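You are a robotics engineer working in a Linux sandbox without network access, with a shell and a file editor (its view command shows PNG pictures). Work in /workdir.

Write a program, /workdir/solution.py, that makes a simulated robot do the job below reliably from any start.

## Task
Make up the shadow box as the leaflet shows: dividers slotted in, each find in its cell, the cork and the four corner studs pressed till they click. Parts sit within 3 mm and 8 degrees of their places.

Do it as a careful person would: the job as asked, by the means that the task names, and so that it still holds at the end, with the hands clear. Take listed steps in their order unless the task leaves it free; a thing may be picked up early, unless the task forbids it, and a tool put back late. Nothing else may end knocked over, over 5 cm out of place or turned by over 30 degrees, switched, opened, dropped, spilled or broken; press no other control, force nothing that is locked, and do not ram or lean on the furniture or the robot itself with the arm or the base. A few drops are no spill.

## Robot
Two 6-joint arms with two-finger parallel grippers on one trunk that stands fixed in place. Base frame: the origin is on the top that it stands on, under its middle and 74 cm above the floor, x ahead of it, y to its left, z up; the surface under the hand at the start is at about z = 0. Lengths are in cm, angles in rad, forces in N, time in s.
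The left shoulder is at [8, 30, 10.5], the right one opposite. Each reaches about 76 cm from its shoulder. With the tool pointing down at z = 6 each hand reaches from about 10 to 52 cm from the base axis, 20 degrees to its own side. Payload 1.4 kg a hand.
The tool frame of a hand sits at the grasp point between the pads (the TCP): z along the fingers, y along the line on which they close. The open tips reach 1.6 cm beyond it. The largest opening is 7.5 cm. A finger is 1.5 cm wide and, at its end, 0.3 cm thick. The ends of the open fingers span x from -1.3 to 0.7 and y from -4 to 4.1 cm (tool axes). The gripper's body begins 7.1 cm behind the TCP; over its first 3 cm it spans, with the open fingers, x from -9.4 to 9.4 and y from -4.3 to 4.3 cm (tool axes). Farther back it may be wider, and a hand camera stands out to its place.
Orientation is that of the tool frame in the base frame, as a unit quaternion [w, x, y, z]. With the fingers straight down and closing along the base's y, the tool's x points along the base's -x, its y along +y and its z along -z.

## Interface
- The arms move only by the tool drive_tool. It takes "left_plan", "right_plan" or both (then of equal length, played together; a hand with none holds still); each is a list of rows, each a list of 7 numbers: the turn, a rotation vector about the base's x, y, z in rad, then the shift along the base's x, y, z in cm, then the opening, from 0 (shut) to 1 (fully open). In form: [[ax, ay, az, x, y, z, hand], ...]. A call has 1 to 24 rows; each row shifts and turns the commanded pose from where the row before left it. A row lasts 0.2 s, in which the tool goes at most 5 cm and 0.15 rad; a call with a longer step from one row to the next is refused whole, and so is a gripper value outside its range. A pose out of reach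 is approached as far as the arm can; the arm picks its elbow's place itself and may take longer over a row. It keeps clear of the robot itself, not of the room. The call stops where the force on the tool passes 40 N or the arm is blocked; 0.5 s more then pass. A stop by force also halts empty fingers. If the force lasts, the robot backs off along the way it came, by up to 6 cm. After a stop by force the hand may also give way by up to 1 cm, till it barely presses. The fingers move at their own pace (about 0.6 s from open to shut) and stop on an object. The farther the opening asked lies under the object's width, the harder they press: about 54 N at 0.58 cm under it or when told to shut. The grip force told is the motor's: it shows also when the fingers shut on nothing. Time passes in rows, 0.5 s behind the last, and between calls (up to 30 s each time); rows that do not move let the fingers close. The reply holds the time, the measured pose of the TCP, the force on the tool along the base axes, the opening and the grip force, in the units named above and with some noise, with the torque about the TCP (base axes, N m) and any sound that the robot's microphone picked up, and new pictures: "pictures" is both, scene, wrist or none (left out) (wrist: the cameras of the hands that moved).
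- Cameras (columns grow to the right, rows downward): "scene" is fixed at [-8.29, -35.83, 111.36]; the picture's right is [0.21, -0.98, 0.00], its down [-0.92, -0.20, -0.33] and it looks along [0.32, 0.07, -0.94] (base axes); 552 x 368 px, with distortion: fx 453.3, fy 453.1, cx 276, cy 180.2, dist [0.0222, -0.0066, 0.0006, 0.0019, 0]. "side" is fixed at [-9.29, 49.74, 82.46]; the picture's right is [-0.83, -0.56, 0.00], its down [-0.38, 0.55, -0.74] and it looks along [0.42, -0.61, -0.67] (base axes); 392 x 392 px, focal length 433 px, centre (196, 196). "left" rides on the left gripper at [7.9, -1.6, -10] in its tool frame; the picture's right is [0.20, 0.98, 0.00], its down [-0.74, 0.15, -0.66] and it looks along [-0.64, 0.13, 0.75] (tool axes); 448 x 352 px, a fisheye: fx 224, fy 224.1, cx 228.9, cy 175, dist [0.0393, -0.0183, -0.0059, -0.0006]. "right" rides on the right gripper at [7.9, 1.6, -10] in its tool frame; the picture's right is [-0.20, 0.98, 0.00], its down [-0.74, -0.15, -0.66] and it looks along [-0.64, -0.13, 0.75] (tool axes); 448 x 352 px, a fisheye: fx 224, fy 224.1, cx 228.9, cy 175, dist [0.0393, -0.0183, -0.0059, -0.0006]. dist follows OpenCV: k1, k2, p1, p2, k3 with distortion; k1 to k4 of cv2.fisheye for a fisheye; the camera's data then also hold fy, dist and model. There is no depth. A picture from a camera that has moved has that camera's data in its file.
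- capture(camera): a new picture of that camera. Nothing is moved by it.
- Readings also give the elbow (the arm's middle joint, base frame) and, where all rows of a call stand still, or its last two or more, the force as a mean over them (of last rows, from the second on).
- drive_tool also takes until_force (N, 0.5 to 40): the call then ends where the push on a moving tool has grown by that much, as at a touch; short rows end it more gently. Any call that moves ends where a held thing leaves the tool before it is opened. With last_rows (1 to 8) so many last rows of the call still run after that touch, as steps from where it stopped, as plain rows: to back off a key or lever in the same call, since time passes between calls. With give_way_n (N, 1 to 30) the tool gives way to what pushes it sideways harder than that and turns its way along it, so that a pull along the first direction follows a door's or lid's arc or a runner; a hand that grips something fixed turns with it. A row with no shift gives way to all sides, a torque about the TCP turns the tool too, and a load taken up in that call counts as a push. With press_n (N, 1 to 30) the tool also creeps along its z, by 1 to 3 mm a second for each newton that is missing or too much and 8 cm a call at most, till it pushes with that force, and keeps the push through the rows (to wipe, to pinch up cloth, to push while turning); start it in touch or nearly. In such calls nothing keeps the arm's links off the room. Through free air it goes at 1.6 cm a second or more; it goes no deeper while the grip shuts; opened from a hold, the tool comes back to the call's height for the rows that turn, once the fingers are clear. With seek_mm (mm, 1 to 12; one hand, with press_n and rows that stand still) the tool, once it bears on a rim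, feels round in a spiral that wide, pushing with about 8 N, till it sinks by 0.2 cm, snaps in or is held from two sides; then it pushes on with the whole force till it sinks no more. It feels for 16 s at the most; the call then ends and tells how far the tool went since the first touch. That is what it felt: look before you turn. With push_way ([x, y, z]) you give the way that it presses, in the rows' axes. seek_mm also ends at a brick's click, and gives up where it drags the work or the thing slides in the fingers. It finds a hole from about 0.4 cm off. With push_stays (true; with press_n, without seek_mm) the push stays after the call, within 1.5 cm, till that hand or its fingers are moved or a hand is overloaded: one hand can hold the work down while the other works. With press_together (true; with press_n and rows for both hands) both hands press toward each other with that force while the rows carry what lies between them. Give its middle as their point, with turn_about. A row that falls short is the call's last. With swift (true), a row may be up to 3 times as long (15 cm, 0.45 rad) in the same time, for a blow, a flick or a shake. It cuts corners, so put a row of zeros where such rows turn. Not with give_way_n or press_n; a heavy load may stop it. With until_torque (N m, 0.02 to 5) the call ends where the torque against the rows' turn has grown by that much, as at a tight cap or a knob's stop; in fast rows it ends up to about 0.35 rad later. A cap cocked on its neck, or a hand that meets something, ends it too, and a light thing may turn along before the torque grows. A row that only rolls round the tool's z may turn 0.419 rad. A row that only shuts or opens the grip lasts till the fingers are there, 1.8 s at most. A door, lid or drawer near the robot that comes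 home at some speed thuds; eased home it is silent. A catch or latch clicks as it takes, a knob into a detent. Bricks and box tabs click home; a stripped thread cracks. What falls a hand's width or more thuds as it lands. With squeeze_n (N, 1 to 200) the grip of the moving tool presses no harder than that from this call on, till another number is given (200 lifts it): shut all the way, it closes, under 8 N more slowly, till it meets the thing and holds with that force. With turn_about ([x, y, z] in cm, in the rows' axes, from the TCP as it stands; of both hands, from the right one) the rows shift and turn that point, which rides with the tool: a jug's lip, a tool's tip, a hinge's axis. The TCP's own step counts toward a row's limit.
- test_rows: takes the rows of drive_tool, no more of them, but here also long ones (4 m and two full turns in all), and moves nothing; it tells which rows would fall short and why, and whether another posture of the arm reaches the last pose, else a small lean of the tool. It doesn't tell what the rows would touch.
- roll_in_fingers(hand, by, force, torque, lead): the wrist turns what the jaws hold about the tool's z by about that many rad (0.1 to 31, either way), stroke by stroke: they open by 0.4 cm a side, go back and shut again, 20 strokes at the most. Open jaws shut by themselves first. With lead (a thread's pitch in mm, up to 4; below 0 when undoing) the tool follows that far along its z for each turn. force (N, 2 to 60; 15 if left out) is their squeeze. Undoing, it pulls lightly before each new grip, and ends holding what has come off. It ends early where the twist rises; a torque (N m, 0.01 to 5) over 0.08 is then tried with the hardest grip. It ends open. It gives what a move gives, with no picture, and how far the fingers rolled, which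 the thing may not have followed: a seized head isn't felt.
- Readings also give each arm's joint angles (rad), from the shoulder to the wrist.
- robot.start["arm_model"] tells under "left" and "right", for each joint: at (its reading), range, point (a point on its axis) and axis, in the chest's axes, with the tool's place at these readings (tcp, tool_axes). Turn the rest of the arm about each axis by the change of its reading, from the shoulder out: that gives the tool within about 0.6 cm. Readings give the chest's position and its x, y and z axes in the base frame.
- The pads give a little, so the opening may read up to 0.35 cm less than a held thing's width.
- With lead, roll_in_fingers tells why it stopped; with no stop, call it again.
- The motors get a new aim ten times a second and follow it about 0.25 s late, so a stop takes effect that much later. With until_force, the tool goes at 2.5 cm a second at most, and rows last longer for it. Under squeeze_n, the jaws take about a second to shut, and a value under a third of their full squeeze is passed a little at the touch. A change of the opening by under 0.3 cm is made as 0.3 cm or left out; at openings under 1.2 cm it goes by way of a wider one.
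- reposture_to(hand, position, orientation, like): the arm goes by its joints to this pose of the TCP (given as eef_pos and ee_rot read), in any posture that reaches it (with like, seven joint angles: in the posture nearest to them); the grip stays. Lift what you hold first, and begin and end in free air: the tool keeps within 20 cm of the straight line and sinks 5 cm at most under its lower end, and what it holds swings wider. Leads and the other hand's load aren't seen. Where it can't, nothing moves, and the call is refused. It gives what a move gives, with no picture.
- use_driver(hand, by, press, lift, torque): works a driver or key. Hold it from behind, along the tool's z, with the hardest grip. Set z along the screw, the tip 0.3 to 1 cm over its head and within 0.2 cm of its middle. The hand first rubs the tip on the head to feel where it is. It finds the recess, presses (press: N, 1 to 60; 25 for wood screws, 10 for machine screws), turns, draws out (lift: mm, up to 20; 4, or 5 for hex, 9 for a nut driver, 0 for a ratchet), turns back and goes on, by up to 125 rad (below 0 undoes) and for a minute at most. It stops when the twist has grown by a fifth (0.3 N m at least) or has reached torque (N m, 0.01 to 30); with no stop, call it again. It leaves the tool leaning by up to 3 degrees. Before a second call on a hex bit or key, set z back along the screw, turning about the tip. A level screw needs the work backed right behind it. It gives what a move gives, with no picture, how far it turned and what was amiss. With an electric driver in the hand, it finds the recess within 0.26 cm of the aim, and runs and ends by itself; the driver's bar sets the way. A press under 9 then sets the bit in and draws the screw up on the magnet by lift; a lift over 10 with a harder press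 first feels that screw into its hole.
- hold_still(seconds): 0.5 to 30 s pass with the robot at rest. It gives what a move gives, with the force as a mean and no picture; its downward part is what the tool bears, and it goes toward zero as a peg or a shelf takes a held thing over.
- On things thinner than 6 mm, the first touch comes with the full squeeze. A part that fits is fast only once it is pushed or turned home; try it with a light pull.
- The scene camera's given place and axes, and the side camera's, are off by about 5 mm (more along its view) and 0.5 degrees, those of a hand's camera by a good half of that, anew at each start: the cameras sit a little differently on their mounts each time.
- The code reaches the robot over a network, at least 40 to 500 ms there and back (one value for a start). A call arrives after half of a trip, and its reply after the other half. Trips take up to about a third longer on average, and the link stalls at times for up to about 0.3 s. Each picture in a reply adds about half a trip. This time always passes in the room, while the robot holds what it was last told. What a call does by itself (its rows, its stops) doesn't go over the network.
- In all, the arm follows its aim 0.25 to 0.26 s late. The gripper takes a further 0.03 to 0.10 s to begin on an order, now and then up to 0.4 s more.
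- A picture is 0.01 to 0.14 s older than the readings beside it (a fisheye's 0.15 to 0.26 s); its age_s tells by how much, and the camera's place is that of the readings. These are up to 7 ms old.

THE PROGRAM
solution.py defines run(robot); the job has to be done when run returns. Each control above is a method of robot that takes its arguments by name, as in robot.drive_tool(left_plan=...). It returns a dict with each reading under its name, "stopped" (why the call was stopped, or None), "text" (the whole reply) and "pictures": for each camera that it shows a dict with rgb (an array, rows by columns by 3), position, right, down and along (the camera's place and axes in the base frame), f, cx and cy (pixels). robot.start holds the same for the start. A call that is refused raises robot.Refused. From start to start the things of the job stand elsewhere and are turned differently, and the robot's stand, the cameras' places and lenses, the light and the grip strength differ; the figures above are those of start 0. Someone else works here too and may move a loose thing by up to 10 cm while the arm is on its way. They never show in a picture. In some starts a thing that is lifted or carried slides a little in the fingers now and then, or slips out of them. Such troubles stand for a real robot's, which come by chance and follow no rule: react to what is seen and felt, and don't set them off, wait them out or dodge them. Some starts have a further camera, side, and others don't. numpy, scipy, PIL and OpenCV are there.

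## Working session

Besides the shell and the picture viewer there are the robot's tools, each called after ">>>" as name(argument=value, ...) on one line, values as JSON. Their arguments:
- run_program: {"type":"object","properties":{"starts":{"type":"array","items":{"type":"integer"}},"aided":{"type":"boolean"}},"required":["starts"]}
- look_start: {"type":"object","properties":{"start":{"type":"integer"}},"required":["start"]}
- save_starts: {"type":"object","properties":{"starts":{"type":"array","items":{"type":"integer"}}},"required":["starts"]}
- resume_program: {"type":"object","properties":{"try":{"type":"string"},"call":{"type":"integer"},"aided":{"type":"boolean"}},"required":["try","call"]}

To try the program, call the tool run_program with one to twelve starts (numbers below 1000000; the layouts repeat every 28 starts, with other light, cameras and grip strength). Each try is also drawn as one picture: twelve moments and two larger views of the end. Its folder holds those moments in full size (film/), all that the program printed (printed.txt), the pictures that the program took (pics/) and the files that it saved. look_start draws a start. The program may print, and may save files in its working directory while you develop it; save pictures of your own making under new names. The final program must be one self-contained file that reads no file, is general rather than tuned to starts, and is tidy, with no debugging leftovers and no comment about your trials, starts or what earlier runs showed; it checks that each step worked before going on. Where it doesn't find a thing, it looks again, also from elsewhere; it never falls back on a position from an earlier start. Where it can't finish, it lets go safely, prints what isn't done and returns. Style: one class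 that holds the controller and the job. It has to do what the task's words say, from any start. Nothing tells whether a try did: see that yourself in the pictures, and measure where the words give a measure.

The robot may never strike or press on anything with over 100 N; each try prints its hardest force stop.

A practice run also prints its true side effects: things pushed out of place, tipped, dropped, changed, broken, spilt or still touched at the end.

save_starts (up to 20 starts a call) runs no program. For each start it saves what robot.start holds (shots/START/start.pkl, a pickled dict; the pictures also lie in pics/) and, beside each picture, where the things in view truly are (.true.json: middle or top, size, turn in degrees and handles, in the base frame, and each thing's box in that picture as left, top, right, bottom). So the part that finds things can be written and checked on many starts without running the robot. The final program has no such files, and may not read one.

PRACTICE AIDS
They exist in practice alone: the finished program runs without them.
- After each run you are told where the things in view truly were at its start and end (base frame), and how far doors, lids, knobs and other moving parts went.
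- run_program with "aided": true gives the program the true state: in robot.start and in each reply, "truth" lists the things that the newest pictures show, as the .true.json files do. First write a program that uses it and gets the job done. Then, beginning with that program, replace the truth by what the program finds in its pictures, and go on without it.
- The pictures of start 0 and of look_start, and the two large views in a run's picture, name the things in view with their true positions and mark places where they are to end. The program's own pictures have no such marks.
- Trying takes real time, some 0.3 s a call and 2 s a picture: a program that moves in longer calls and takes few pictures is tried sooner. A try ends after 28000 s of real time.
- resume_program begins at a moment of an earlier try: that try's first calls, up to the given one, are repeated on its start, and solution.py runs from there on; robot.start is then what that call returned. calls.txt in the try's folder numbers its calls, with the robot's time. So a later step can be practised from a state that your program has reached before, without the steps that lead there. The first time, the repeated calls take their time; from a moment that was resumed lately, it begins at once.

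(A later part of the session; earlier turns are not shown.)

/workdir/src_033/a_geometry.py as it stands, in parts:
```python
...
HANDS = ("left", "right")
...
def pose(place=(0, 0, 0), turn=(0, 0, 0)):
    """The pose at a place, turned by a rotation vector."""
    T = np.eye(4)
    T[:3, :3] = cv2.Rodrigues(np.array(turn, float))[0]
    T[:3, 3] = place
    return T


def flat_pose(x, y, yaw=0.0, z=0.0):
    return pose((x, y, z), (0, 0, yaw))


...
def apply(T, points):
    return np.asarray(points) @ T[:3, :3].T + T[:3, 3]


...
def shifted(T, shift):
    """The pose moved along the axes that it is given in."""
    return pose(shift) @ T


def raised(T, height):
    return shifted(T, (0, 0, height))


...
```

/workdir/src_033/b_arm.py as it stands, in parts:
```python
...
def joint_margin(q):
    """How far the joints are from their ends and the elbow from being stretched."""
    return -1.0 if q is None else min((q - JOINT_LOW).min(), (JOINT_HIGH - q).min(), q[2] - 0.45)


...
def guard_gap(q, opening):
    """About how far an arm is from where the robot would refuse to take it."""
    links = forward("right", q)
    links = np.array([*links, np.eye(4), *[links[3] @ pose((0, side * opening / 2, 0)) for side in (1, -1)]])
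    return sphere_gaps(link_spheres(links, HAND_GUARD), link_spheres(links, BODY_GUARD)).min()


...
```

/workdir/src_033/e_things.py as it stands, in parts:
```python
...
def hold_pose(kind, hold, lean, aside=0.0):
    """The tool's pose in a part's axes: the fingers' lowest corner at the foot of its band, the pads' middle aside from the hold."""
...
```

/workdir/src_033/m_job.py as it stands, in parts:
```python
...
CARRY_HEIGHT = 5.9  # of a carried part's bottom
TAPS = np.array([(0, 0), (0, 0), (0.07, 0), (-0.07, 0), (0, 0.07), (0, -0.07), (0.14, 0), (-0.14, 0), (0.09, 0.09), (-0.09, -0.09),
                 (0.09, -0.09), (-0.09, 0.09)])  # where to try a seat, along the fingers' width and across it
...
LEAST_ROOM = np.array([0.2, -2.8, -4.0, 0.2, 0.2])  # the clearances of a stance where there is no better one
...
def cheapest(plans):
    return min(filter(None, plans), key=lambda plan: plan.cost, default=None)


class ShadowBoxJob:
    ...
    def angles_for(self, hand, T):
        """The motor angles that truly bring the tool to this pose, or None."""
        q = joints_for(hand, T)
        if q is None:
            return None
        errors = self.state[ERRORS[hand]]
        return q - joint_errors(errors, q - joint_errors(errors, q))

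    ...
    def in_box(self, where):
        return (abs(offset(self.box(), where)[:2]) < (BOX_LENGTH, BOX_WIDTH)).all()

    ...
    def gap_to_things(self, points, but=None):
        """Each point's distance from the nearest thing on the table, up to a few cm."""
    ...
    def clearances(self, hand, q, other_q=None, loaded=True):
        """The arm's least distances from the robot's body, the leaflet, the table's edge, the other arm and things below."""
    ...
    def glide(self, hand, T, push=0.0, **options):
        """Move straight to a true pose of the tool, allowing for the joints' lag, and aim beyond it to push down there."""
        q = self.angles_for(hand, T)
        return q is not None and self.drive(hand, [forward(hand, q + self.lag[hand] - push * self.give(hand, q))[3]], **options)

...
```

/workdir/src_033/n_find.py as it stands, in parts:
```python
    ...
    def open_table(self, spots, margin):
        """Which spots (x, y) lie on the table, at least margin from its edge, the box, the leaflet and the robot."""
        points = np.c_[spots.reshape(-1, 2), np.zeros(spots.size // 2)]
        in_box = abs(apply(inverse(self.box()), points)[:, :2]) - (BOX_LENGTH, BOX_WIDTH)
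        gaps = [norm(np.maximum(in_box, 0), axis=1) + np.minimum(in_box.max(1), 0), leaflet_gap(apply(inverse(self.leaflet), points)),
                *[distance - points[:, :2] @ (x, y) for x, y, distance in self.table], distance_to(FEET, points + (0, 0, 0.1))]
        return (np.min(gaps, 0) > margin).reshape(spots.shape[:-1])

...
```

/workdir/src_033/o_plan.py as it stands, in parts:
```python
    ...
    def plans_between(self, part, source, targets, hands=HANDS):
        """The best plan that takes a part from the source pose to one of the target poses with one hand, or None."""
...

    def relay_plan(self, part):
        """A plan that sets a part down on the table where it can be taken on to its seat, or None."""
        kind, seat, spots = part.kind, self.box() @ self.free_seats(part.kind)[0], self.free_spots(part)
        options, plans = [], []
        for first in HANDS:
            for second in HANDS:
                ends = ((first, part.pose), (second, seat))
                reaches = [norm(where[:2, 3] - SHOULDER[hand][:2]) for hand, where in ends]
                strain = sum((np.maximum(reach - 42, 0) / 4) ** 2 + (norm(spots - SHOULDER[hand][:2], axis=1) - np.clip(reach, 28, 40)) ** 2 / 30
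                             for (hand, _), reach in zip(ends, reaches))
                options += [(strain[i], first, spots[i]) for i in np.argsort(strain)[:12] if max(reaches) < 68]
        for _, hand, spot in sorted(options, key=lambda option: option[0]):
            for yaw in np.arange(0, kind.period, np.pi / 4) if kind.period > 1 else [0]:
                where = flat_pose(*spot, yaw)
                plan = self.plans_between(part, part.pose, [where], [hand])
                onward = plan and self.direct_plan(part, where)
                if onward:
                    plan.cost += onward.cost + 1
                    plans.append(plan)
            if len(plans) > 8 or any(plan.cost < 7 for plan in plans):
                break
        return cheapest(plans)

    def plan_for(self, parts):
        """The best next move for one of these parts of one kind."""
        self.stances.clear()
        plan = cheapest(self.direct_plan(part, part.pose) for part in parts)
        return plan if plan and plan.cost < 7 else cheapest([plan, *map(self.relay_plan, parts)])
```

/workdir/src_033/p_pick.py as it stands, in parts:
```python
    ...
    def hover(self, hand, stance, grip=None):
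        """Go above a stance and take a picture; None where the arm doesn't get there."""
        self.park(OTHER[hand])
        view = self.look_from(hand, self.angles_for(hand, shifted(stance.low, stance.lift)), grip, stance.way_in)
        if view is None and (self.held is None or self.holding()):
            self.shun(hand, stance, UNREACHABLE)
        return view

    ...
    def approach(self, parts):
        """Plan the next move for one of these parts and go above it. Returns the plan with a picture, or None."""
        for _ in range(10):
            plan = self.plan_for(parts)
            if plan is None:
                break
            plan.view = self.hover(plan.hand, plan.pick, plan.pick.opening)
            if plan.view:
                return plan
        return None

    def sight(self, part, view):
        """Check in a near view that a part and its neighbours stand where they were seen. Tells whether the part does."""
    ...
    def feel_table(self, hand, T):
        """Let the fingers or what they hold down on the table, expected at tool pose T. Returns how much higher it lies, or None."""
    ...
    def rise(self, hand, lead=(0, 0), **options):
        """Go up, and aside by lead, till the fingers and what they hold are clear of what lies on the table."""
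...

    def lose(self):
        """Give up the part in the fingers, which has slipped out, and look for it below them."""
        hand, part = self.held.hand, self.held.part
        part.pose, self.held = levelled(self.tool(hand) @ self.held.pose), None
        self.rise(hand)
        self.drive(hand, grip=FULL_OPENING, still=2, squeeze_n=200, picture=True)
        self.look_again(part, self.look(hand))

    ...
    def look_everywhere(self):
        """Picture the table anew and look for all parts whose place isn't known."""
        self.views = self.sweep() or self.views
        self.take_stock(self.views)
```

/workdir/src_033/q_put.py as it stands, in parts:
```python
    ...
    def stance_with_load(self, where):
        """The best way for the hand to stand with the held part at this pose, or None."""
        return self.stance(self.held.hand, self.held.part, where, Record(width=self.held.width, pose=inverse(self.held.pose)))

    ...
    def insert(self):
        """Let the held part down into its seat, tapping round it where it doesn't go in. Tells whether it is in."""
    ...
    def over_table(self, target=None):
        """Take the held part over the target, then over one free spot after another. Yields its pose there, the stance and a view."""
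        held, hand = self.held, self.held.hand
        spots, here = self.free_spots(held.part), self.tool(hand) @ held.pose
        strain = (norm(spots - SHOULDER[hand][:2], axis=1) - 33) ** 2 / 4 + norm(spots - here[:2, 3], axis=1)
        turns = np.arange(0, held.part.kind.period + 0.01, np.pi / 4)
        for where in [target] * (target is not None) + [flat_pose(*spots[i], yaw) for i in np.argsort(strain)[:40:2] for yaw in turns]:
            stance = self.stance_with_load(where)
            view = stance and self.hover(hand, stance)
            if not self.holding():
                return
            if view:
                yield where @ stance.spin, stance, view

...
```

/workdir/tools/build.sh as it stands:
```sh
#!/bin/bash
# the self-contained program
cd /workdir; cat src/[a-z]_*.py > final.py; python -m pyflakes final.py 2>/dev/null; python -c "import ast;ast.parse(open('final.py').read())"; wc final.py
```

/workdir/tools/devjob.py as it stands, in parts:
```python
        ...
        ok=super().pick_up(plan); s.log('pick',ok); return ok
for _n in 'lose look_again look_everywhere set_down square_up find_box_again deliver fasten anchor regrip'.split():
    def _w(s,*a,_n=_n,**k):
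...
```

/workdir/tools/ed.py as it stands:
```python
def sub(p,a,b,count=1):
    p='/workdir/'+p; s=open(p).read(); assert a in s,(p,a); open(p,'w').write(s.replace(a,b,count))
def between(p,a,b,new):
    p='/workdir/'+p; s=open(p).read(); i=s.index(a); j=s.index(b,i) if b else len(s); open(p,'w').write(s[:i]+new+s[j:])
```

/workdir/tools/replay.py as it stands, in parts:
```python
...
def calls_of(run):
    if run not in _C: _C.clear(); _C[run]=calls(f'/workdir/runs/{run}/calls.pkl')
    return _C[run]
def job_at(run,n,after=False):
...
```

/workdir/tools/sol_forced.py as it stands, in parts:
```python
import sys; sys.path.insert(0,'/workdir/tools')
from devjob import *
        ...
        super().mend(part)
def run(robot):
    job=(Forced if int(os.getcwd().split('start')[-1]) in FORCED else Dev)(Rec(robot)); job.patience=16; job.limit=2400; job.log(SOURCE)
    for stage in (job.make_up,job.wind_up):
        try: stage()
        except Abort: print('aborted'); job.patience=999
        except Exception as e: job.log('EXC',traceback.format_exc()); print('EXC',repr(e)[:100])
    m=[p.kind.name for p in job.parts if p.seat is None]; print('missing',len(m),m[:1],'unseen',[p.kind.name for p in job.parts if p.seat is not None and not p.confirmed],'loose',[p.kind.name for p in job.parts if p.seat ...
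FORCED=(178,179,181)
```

```bash
cd /workdir; cat > /tmp/w/e1.py <<'E'
import sys; sys.path.insert(0,'/workdir/tools')
from ed import *
sub('src/o_plan.py','''    def relay_plan(self, part):''','''    def has_room(self, part, where):
        """Whether a part at this pose on the table would be clear of other things all round."""
        return self.gap_to_things(apply(raised(where, 0.25), part.kind.face * (1, 1, 0)), part).min() > 2

    def relay_plan(self, part):''')
sub('src/o_plan.py','''                plan = self.plans_between(part, part.pose, [where], [hand])
''','''                plan = self.has_room(part, where) and self.plans_between(part, part.pose, [where], [hand])
''')
sub('src/o_plan.py','''    def plan_for(self, parts):''','''    def shove_plan(self, part):
        """The best plan to push a flat part to where it can be gripped, with the fingers nearly shut, or None."""
        kind, plans = part.kind, []
        unspun = Record(kind=Record(**{**vars(kind), "spins": kind.spins[:1]}))
        grips = [Record(width=0.0, pose=hold_pose(kind, (0, -kind.radius - 1.5, 0, yaw), lean))
                 for yaw in np.arange(4) * np.pi / 2 for lean in LEANS]
        for heading in np.arange(12) * np.pi / 6:
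            track = flat_pose(*part.pose[:2, 3], heading)
            lane = [shifted(part.pose, track[:3, 0] * length) for length in (1, 2.5, 4, 5.5)]
            clear = all(self.gap_to_things(apply(raised(where, 0.25), kind.face * (1, 1, 0)), part).min() > 0.6 for where in lane)
            onward = clear and self.open_table(lane[-1][:2, 3], kind.radius + 1) and self.plans_between(part, lane[-1], lane[-1:])
            for hand, grip in itertools.product(HANDS, grips) if onward else ():
                stance = self.stance(hand, unspun, track, grip)
                way = [self.angles_for(hand, shifted(stance.low, track[:3, 0] * length)) for length in (2, 4, 6.5)] if stance else [None]
                if all(joint_margin(q) > 0.04 and guard_gap(q, stance.opening) > 0.3
                       and (self.clearances(hand, q, PARKED) > LEAST_ROOM).all() for q in way):
                    stance.way_in += way
                    plans.append(Record(cost=stance.cost + onward.cost / 2, hand=hand, stance=stance, way=track[:3, 0]))
        return cheapest(plans)

    def plan_for(self, parts):''')
sub('src/p_pick.py','''    def lose(self):''','''    def shove(self, part):
        """Push a flat part out of a corner where no grip reaches it. Tells whether that was done."""
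        planned = part.pose
        if planned is None or part.kind.height > 1 or self.in_box(planned) or self.plans_between(part, planned, [planned]):
            return False
        plan = self.shove_plan(part)
        view = plan and self.hover(plan.hand, plan.stance, plan.stance.opening)
        if not (view and self.sight(part, view)):
            return False
        T = shifted(plan.stance.low, part.pose[:3, 3] - planned[:3, 3])
        height = self.feel_table(plan.hand, raised(T, -part.kind.band[0]))
        if height is not None:
            T = raised(T, height + 0.3 - part.kind.band[0])
            for length, step in ((0, 1), (6.5, 0.6), (5.5, 1)):
                self.glide(plan.hand, shifted(T, plan.way * length), step=step, still=1)
            part.pose = shifted(part.pose, plan.way * 5.5)
        self.rise(plan.hand)
        return height is not None

    def lose(self):''')
sub('src/q_put.py','''            stance = self.stance_with_load(where)
            view = stance and self.hover(hand, stance)''','''            stance = self.has_room(held.part, where) and self.stance_with_load(where)
            view = stance and self.hover(hand, stance)''')
sub('src/r_work.py','''            if plan is None:
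                for part in parts:
                    part.pose = None
                self.shunned.clear()
                self.look_everywhere()
''','''            if plan is None:
                if not any(self.shove(part) for part in parts):
                    for part in parts:
                        part.pose = None
                    self.shunned.clear()
                    self.look_everywhere()
''')
E
python /tmp/w/e1.py; sed -n 1,30p src/a_geometry.py; cat tools/dev.py
```

```text
"""Make up the shadow box: slot in the dividers, set each find in its cell, press in the cork and the studs.

The hand cameras do the measuring. Each arm is calibrated against the box, each part is fitted as a
solid model on the table, in the fingers and in its place, and the soft arm is servoed onto the target.
Lengths are in cm and angles in rad; poses are 4 x 4 matrices.
"""
import contextlib
import re
from functools import lru_cache
from types import SimpleNamespace as Record

import cv2
import numpy as np
from scipy.ndimage import gaussian_filter1d
from scipy.optimize import linear_sum_assignment

cv2.setNumThreads(1)
norm = np.linalg.norm
DEG = np.pi / 180
HANDS = ("left", "right")
OTHER = {"left": "right", "right": "left"}


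# ---------------------------------------------------------------------------------------------- poses

def pose(place=(0, 0, 0), turn=(0, 0, 0)):
    """The pose at a place, turned by a rotation vector."""
    T = np.eye(4)
    T[:3, :3] = cv2.Rodrigues(np.array(turn, float))[0]
    T[:3, 3] = place
# dev helpers: recording robot wrapper and replay
from lib import *
class Rec:
    """wraps the robot, logs calls and replies (with pictures) to calls.pkl"""
    def __init__(s,robot):
        s.r=robot; s.Refused=robot.Refused; s.f=open('calls.pkl','wb'); s.start=robot.start; s.n=0; s.truth={}
        pickle.dump(('start',{},robot.start),s.f); s.f.flush()
    def __getattr__(s,name):
        def call(**k):
            r=getattr(s.r,name)(**k); s.n+=1; pickle.dump((name,k,r),s.f); s.f.flush(); return r
        return call
def calls(path):
    f=open(path,'rb'); out=[]
    while True:
        try: out.append(pickle.load(f))
        except (EOFError,pickle.UnpicklingError): return out
class Fake:
    """kinematic stand-in that returns the start pictures"""
    class Refused(Exception): pass
    def __init__(s,n):
        s.start=pickle.load(open(f'/workdir/shots/{n}/start.pkl','rb')); s.pics=dict(s.start['pictures']); s.d=dict(s.start); s.t=0
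        s.T={h:pose_from_reading(s.d[h+'_eef_pos'],s.d[h+'_ee_rot']) for h in HANDS}
    def drive_tool(s,pictures=None,**k):
        from scipy.spatial.transform import Rotation as R
        for h in HANDS:
            for r in k.get(h+'_plan',[]):
                assert norm(r[:3])<=.15 and norm(r[3:6])<=5
                T=s.T[h].copy(); T[:3,:3]=pose(turn=r[:3])[:3,:3]@T[:3,:3]; T[:3,3]+=r[3:6]; s.T[h]=T; s.t+=.2
                if joint_margin(joints_for(h,T))<0: print('LIMIT',h,joints_for(h,T))
            s.d[h+'_eef_pos']=s.T[h][:3,3].tolist(); s.d[h+'_ee_rot']=np.roll(R.from_matrix(s.T[h][:3,:3]).as_quat(),1).tolist()
        s.t+=.8
        return {**s.d,'time':s.t,'stopped':None,'text':'','pictures':dict(s.pics) if pictures else {}}
    def capture(s,camera): return {'pictures':dict(s.pics)}
class Replay:
    """returns the recorded replies in order, whatever is asked"""
    class Refused(Exception): pass
        s.c=calls(path); s.start=s.c[0][2]; s.i=0
    def __getattr__(s,name):
        def call(**k):
            s.i+=1
            assert s.c[s.i][0]==name,(s.i,s.c[s.i][0],name)
            return s.c[s.i][2]
        return call
def load_views(run):
    """a job with all recorded pictures as views (uncalibrated)"""
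    R=Replay(f'/workdir/runs/{run}/calls.pkl'); job=ShadowBoxJob(R); job.views=[]
    for i,(name,k,r) in enumerate(R.c):
        if name!='capture': job.reply=r
        for n,p in (r.get('pictures') or {}).items():
            v=job.view_of(n,p); v.call=i; v.name=n; v.truth=r.get('truth'); v.reply=job.reply; job.views.append(v)
    job.calls=R.c
    return job
def bgr(view): return np.clip(view.image,0,255).astype(np.uint8)[...,::-1].copy()
def calibrated(run,fresh=False):
    job=load_views(run); f=f'/workdir/runs/{run}/cal.pkl'
    if os.path.exists(f) and not fresh: job.state,job.covariance,job.leaflet,job.table=pickle.load(open(f,'rb'))
    else:
        allv=job.views; job.views=allv[:23]; job.map_room(); box=find_box(job.views); job.state[BOX_STATE]=*box[:2,3],yaw_of(box),0
        job.views=allv; job.calibrate(); job.views=allv[:23]; job.map_room(); job.views=allv
        pickle.dump((job.state,job.covariance,job.leaflet,job.table),open(f,'wb'))
    for v in job.views:
        if v.hand: v.camera=job.camera(v.hand,v.q); v.gripper=(inverse(job.mount(v.hand)),v.gripper[1])
    return job
```

```bash
cd /workdir; cat > /tmp/w/e2.py <<'E'
import sys; sys.path.insert(0,'/workdir/tools')
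from ed import *
between('src/o_plan.py','    def has_room(','    def relay_plan(','''    def room_round(self, part, where):
        """About how far a part at this pose on the table would be from other things."""
        return self.gap_to_things(apply(raised(where, 0.25), part.kind.face * (1, 1, 0)), part).min() - 0.3

''')
sub('src/o_plan.py','self.has_room(part, where) and','self.room_round(part, where) > 1.7 and')
sub('src/q_put.py','self.has_room(held.part, where) and','self.room_round(held.part, where) > 1.7 and')
between('src/o_plan.py','    def shove_plan(','    def plan_for(','''    def shove_plan(self, part):
        """The best plan to push a flat part to where it can be gripped, with the fingers nearly shut, or None."""
        kind, plans = part.kind, []
        unspun = Record(kind=Record(**{**vars(kind), "spins": kind.spins[:1]}))
        pushes = [(hand, Record(width=0.0, pose=hold_pose(kind, (0, -kind.radius - 1.5, 0, yaw), lean)))
                  for hand in HANDS for yaw in np.arange(4) * np.pi / 2 for lean in LEANS]
        for heading in np.arange(12) * np.pi / 6:
            track = flat_pose(*part.pose[:2, 3], heading)
            lane = [shifted(part.pose, track[:3, 0] * length) for length in np.linspace(1, SHOVE, 4)]
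            clear = min(self.room_round(part, where) for where in lane) > 0.3 and self.open_table(lane[-1][:2, 3], kind.radius + 1)
            onward = clear and self.plans_between(part, lane[-1], lane[-1:])
            for hand, grip in pushes if onward else ():
                stance = self.stance(hand, unspun, track, grip)
                way = [stance and self.angles_for(hand, shifted(stance.low, track[:3, 0] * length)) for length in np.linspace(2, SHOVE + 1, 3)]
                if all(joint_margin(q) > 0.04 and guard_gap(q, stance.opening) > 0.3
                       and (self.clearances(hand, q, PARKED) > LEAST_ROOM).all() for q in way):
                    stance.way_in += way
                    plans.append(Record(cost=stance.cost + onward.cost / 2, hand=hand, stance=stance, way=track[:3, 0]))
        return cheapest(plans)

''')
sub('src/p_pick.py','((0, 1), (6.5, 0.6), (5.5, 1))','((0, 1), (SHOVE + 1, 0.6), (SHOVE, 1))')
sub('src/p_pick.py','plan.way * 5.5)','plan.way * SHOVE)')
sub('src/m_job.py','''TAPS = np''','''SHOVE = 5.5  # how far a part is pushed out of a corner
TAPS = np''')
E
python /tmp/w/e2.py; cat tools/lib.py; cat > /tmp/w/t22.py <<'E'
import sys,time; sys.path.insert(0,'/workdir/tools')
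from replay import *
np.set_printoptions(precision=2,suppress=True,linewidth=150)
run='033_start165'; job=job_at(run,428); C=calls_of(run); job.reply=C[427][2] if 'time' in C[427][2] else C[426][2]
part=[p for p in job.parts if p.kind.name=='mask'][0]
for xy,yaw in (((5.2,16.55),-24),((5.2,16.55),0),((4,15),60),((2,12),20),((8,9),-30),((12,27),30),((5,-16),-70)):
    job.stances={}; part.pose=flat_pose(*xy,yaw*DEG); t=time.process_time()
    p=job.plans_between(part,part.pose,[part.pose])
    if p: print(xy,yaw,'grip ok %.1f'%p.cost); continue
    p=job.shove_plan(part)
    print(xy,yaw,p and (p.hand,round(p.cost,1),p.way,'tilt %.0f'%(np.arccos(-p.stance.low[2,2])/DEG),p.stance.opening,p.stance.low[:3,3],p.stance.low[:3,0]),'%.1fs'%(time.process_time()-t))
E
python /tmp/w/t22.py
```

```text
# dev loader: executes the source pieces in one namespace
import glob as _g, pickle, sys, time, json, os
import hashlib as _h
_src=''.join(open(_f).read() for _f in sorted(_g.glob('/workdir/src/[a-z]_*.py'))) if not os.environ.get('SRC') else open(os.environ['SRC']).read()
_f='/workdir/build/all_%s.py'%_h.md5(_src.encode()).hexdigest()[:6]
if not os.path.exists(_f): open(_f,'w').write(_src)
exec(compile(_src,_f,'exec'),globals()); SOURCE=_f
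np.set_printoptions(precision=3,suppress=True,linewidth=170)
from mont import mont
def draw(view,solid,T,s=3,others=(),im=None,col=(255,255,0),r=8):
    if im is None: im=cv2.resize(np.clip(view.image,0,255).astype(np.uint8)[...,::-1],None,fx=s,fy=s,interpolation=cv2.INTER_CUBIC)
    for u in seen_edges(view,solid,T,others)[1]: cv2.circle(im,tuple(int(v) for v in ((u+.5)*s-.5)*8),r,col,-1,cv2.LINE_AA,3)
    return im
def crop(im,uv,s,half):
    c=((np.asarray(uv)+.5)*s).astype(int); h=int(half*s); p=cv2.copyMakeBorder(im,h,h,h,h,cv2.BORDER_CONSTANT)
    c=np.clip(c,0,[im.shape[1],im.shape[0]]); return p[c[1]:c[1]+2*h,c[0]:c[0]+2*h][::-1,::-1].copy()
(5.2, 16.55) -24 ('right', np.float64(7.3), array([-0.87, -0.5 ,  0.  ]), 'tilt 45', 1.3, array([ 8.81, 17.84,  1.68]), array([ 0.35, -0.61, -0.71])) 1.6s
(5.2, 16.55) 0 grip ok 10.3
(4, 15) 60 grip ok 3.3
(2, 12) 20 grip ok 1.6
(8, 9) -30 grip ok 0.9
(12, 27) 30 None 0.5s
(5, -16) -70 grip ok 13.2
```

```bash
cd /workdir; python - <<'E'
import sys; sys.path.insert(0,'/workdir/tools')
from ed import *
sub('tools/devjob.py',"'lose look_again look_everywhere set_down square_up find_box_again deliver fasten anchor regrip'","'lose look_again look_everywhere set_down square_up find_box_again deliver fasten anchor regrip shove'")
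sub('tools/sol_forced.py','def run(robot):','''class Shover(Dev):
    done=set(); forcing=False
    def plans_between(s,part,source,*a):
        return None if s.forcing and source is part.pose else super().plans_between(part,source,*a)
    def approach(s,parts):
        if parts and parts[0].kind.name in ('large cog','domino','mask','corner stud') and parts[0].kind.name not in s.done:
            s.done.add(parts[0].kind.name); s.forcing=True; s.shove(parts[0]); s.forcing=False
        return super().approach(parts)
def run(robot):
    n=int(os.getcwd().split('start')[-1])''')
sub('tools/sol_forced.py',"(Forced if int(os.getcwd().split('start')[-1]) in FORCED else Dev)","(Forced if n in FORCED else Shover if n==206 else Dev)")
E
cp tools/sol_forced.py solution.py; tools/build.sh
```

```text
  2210  15611 122049 final.py
```

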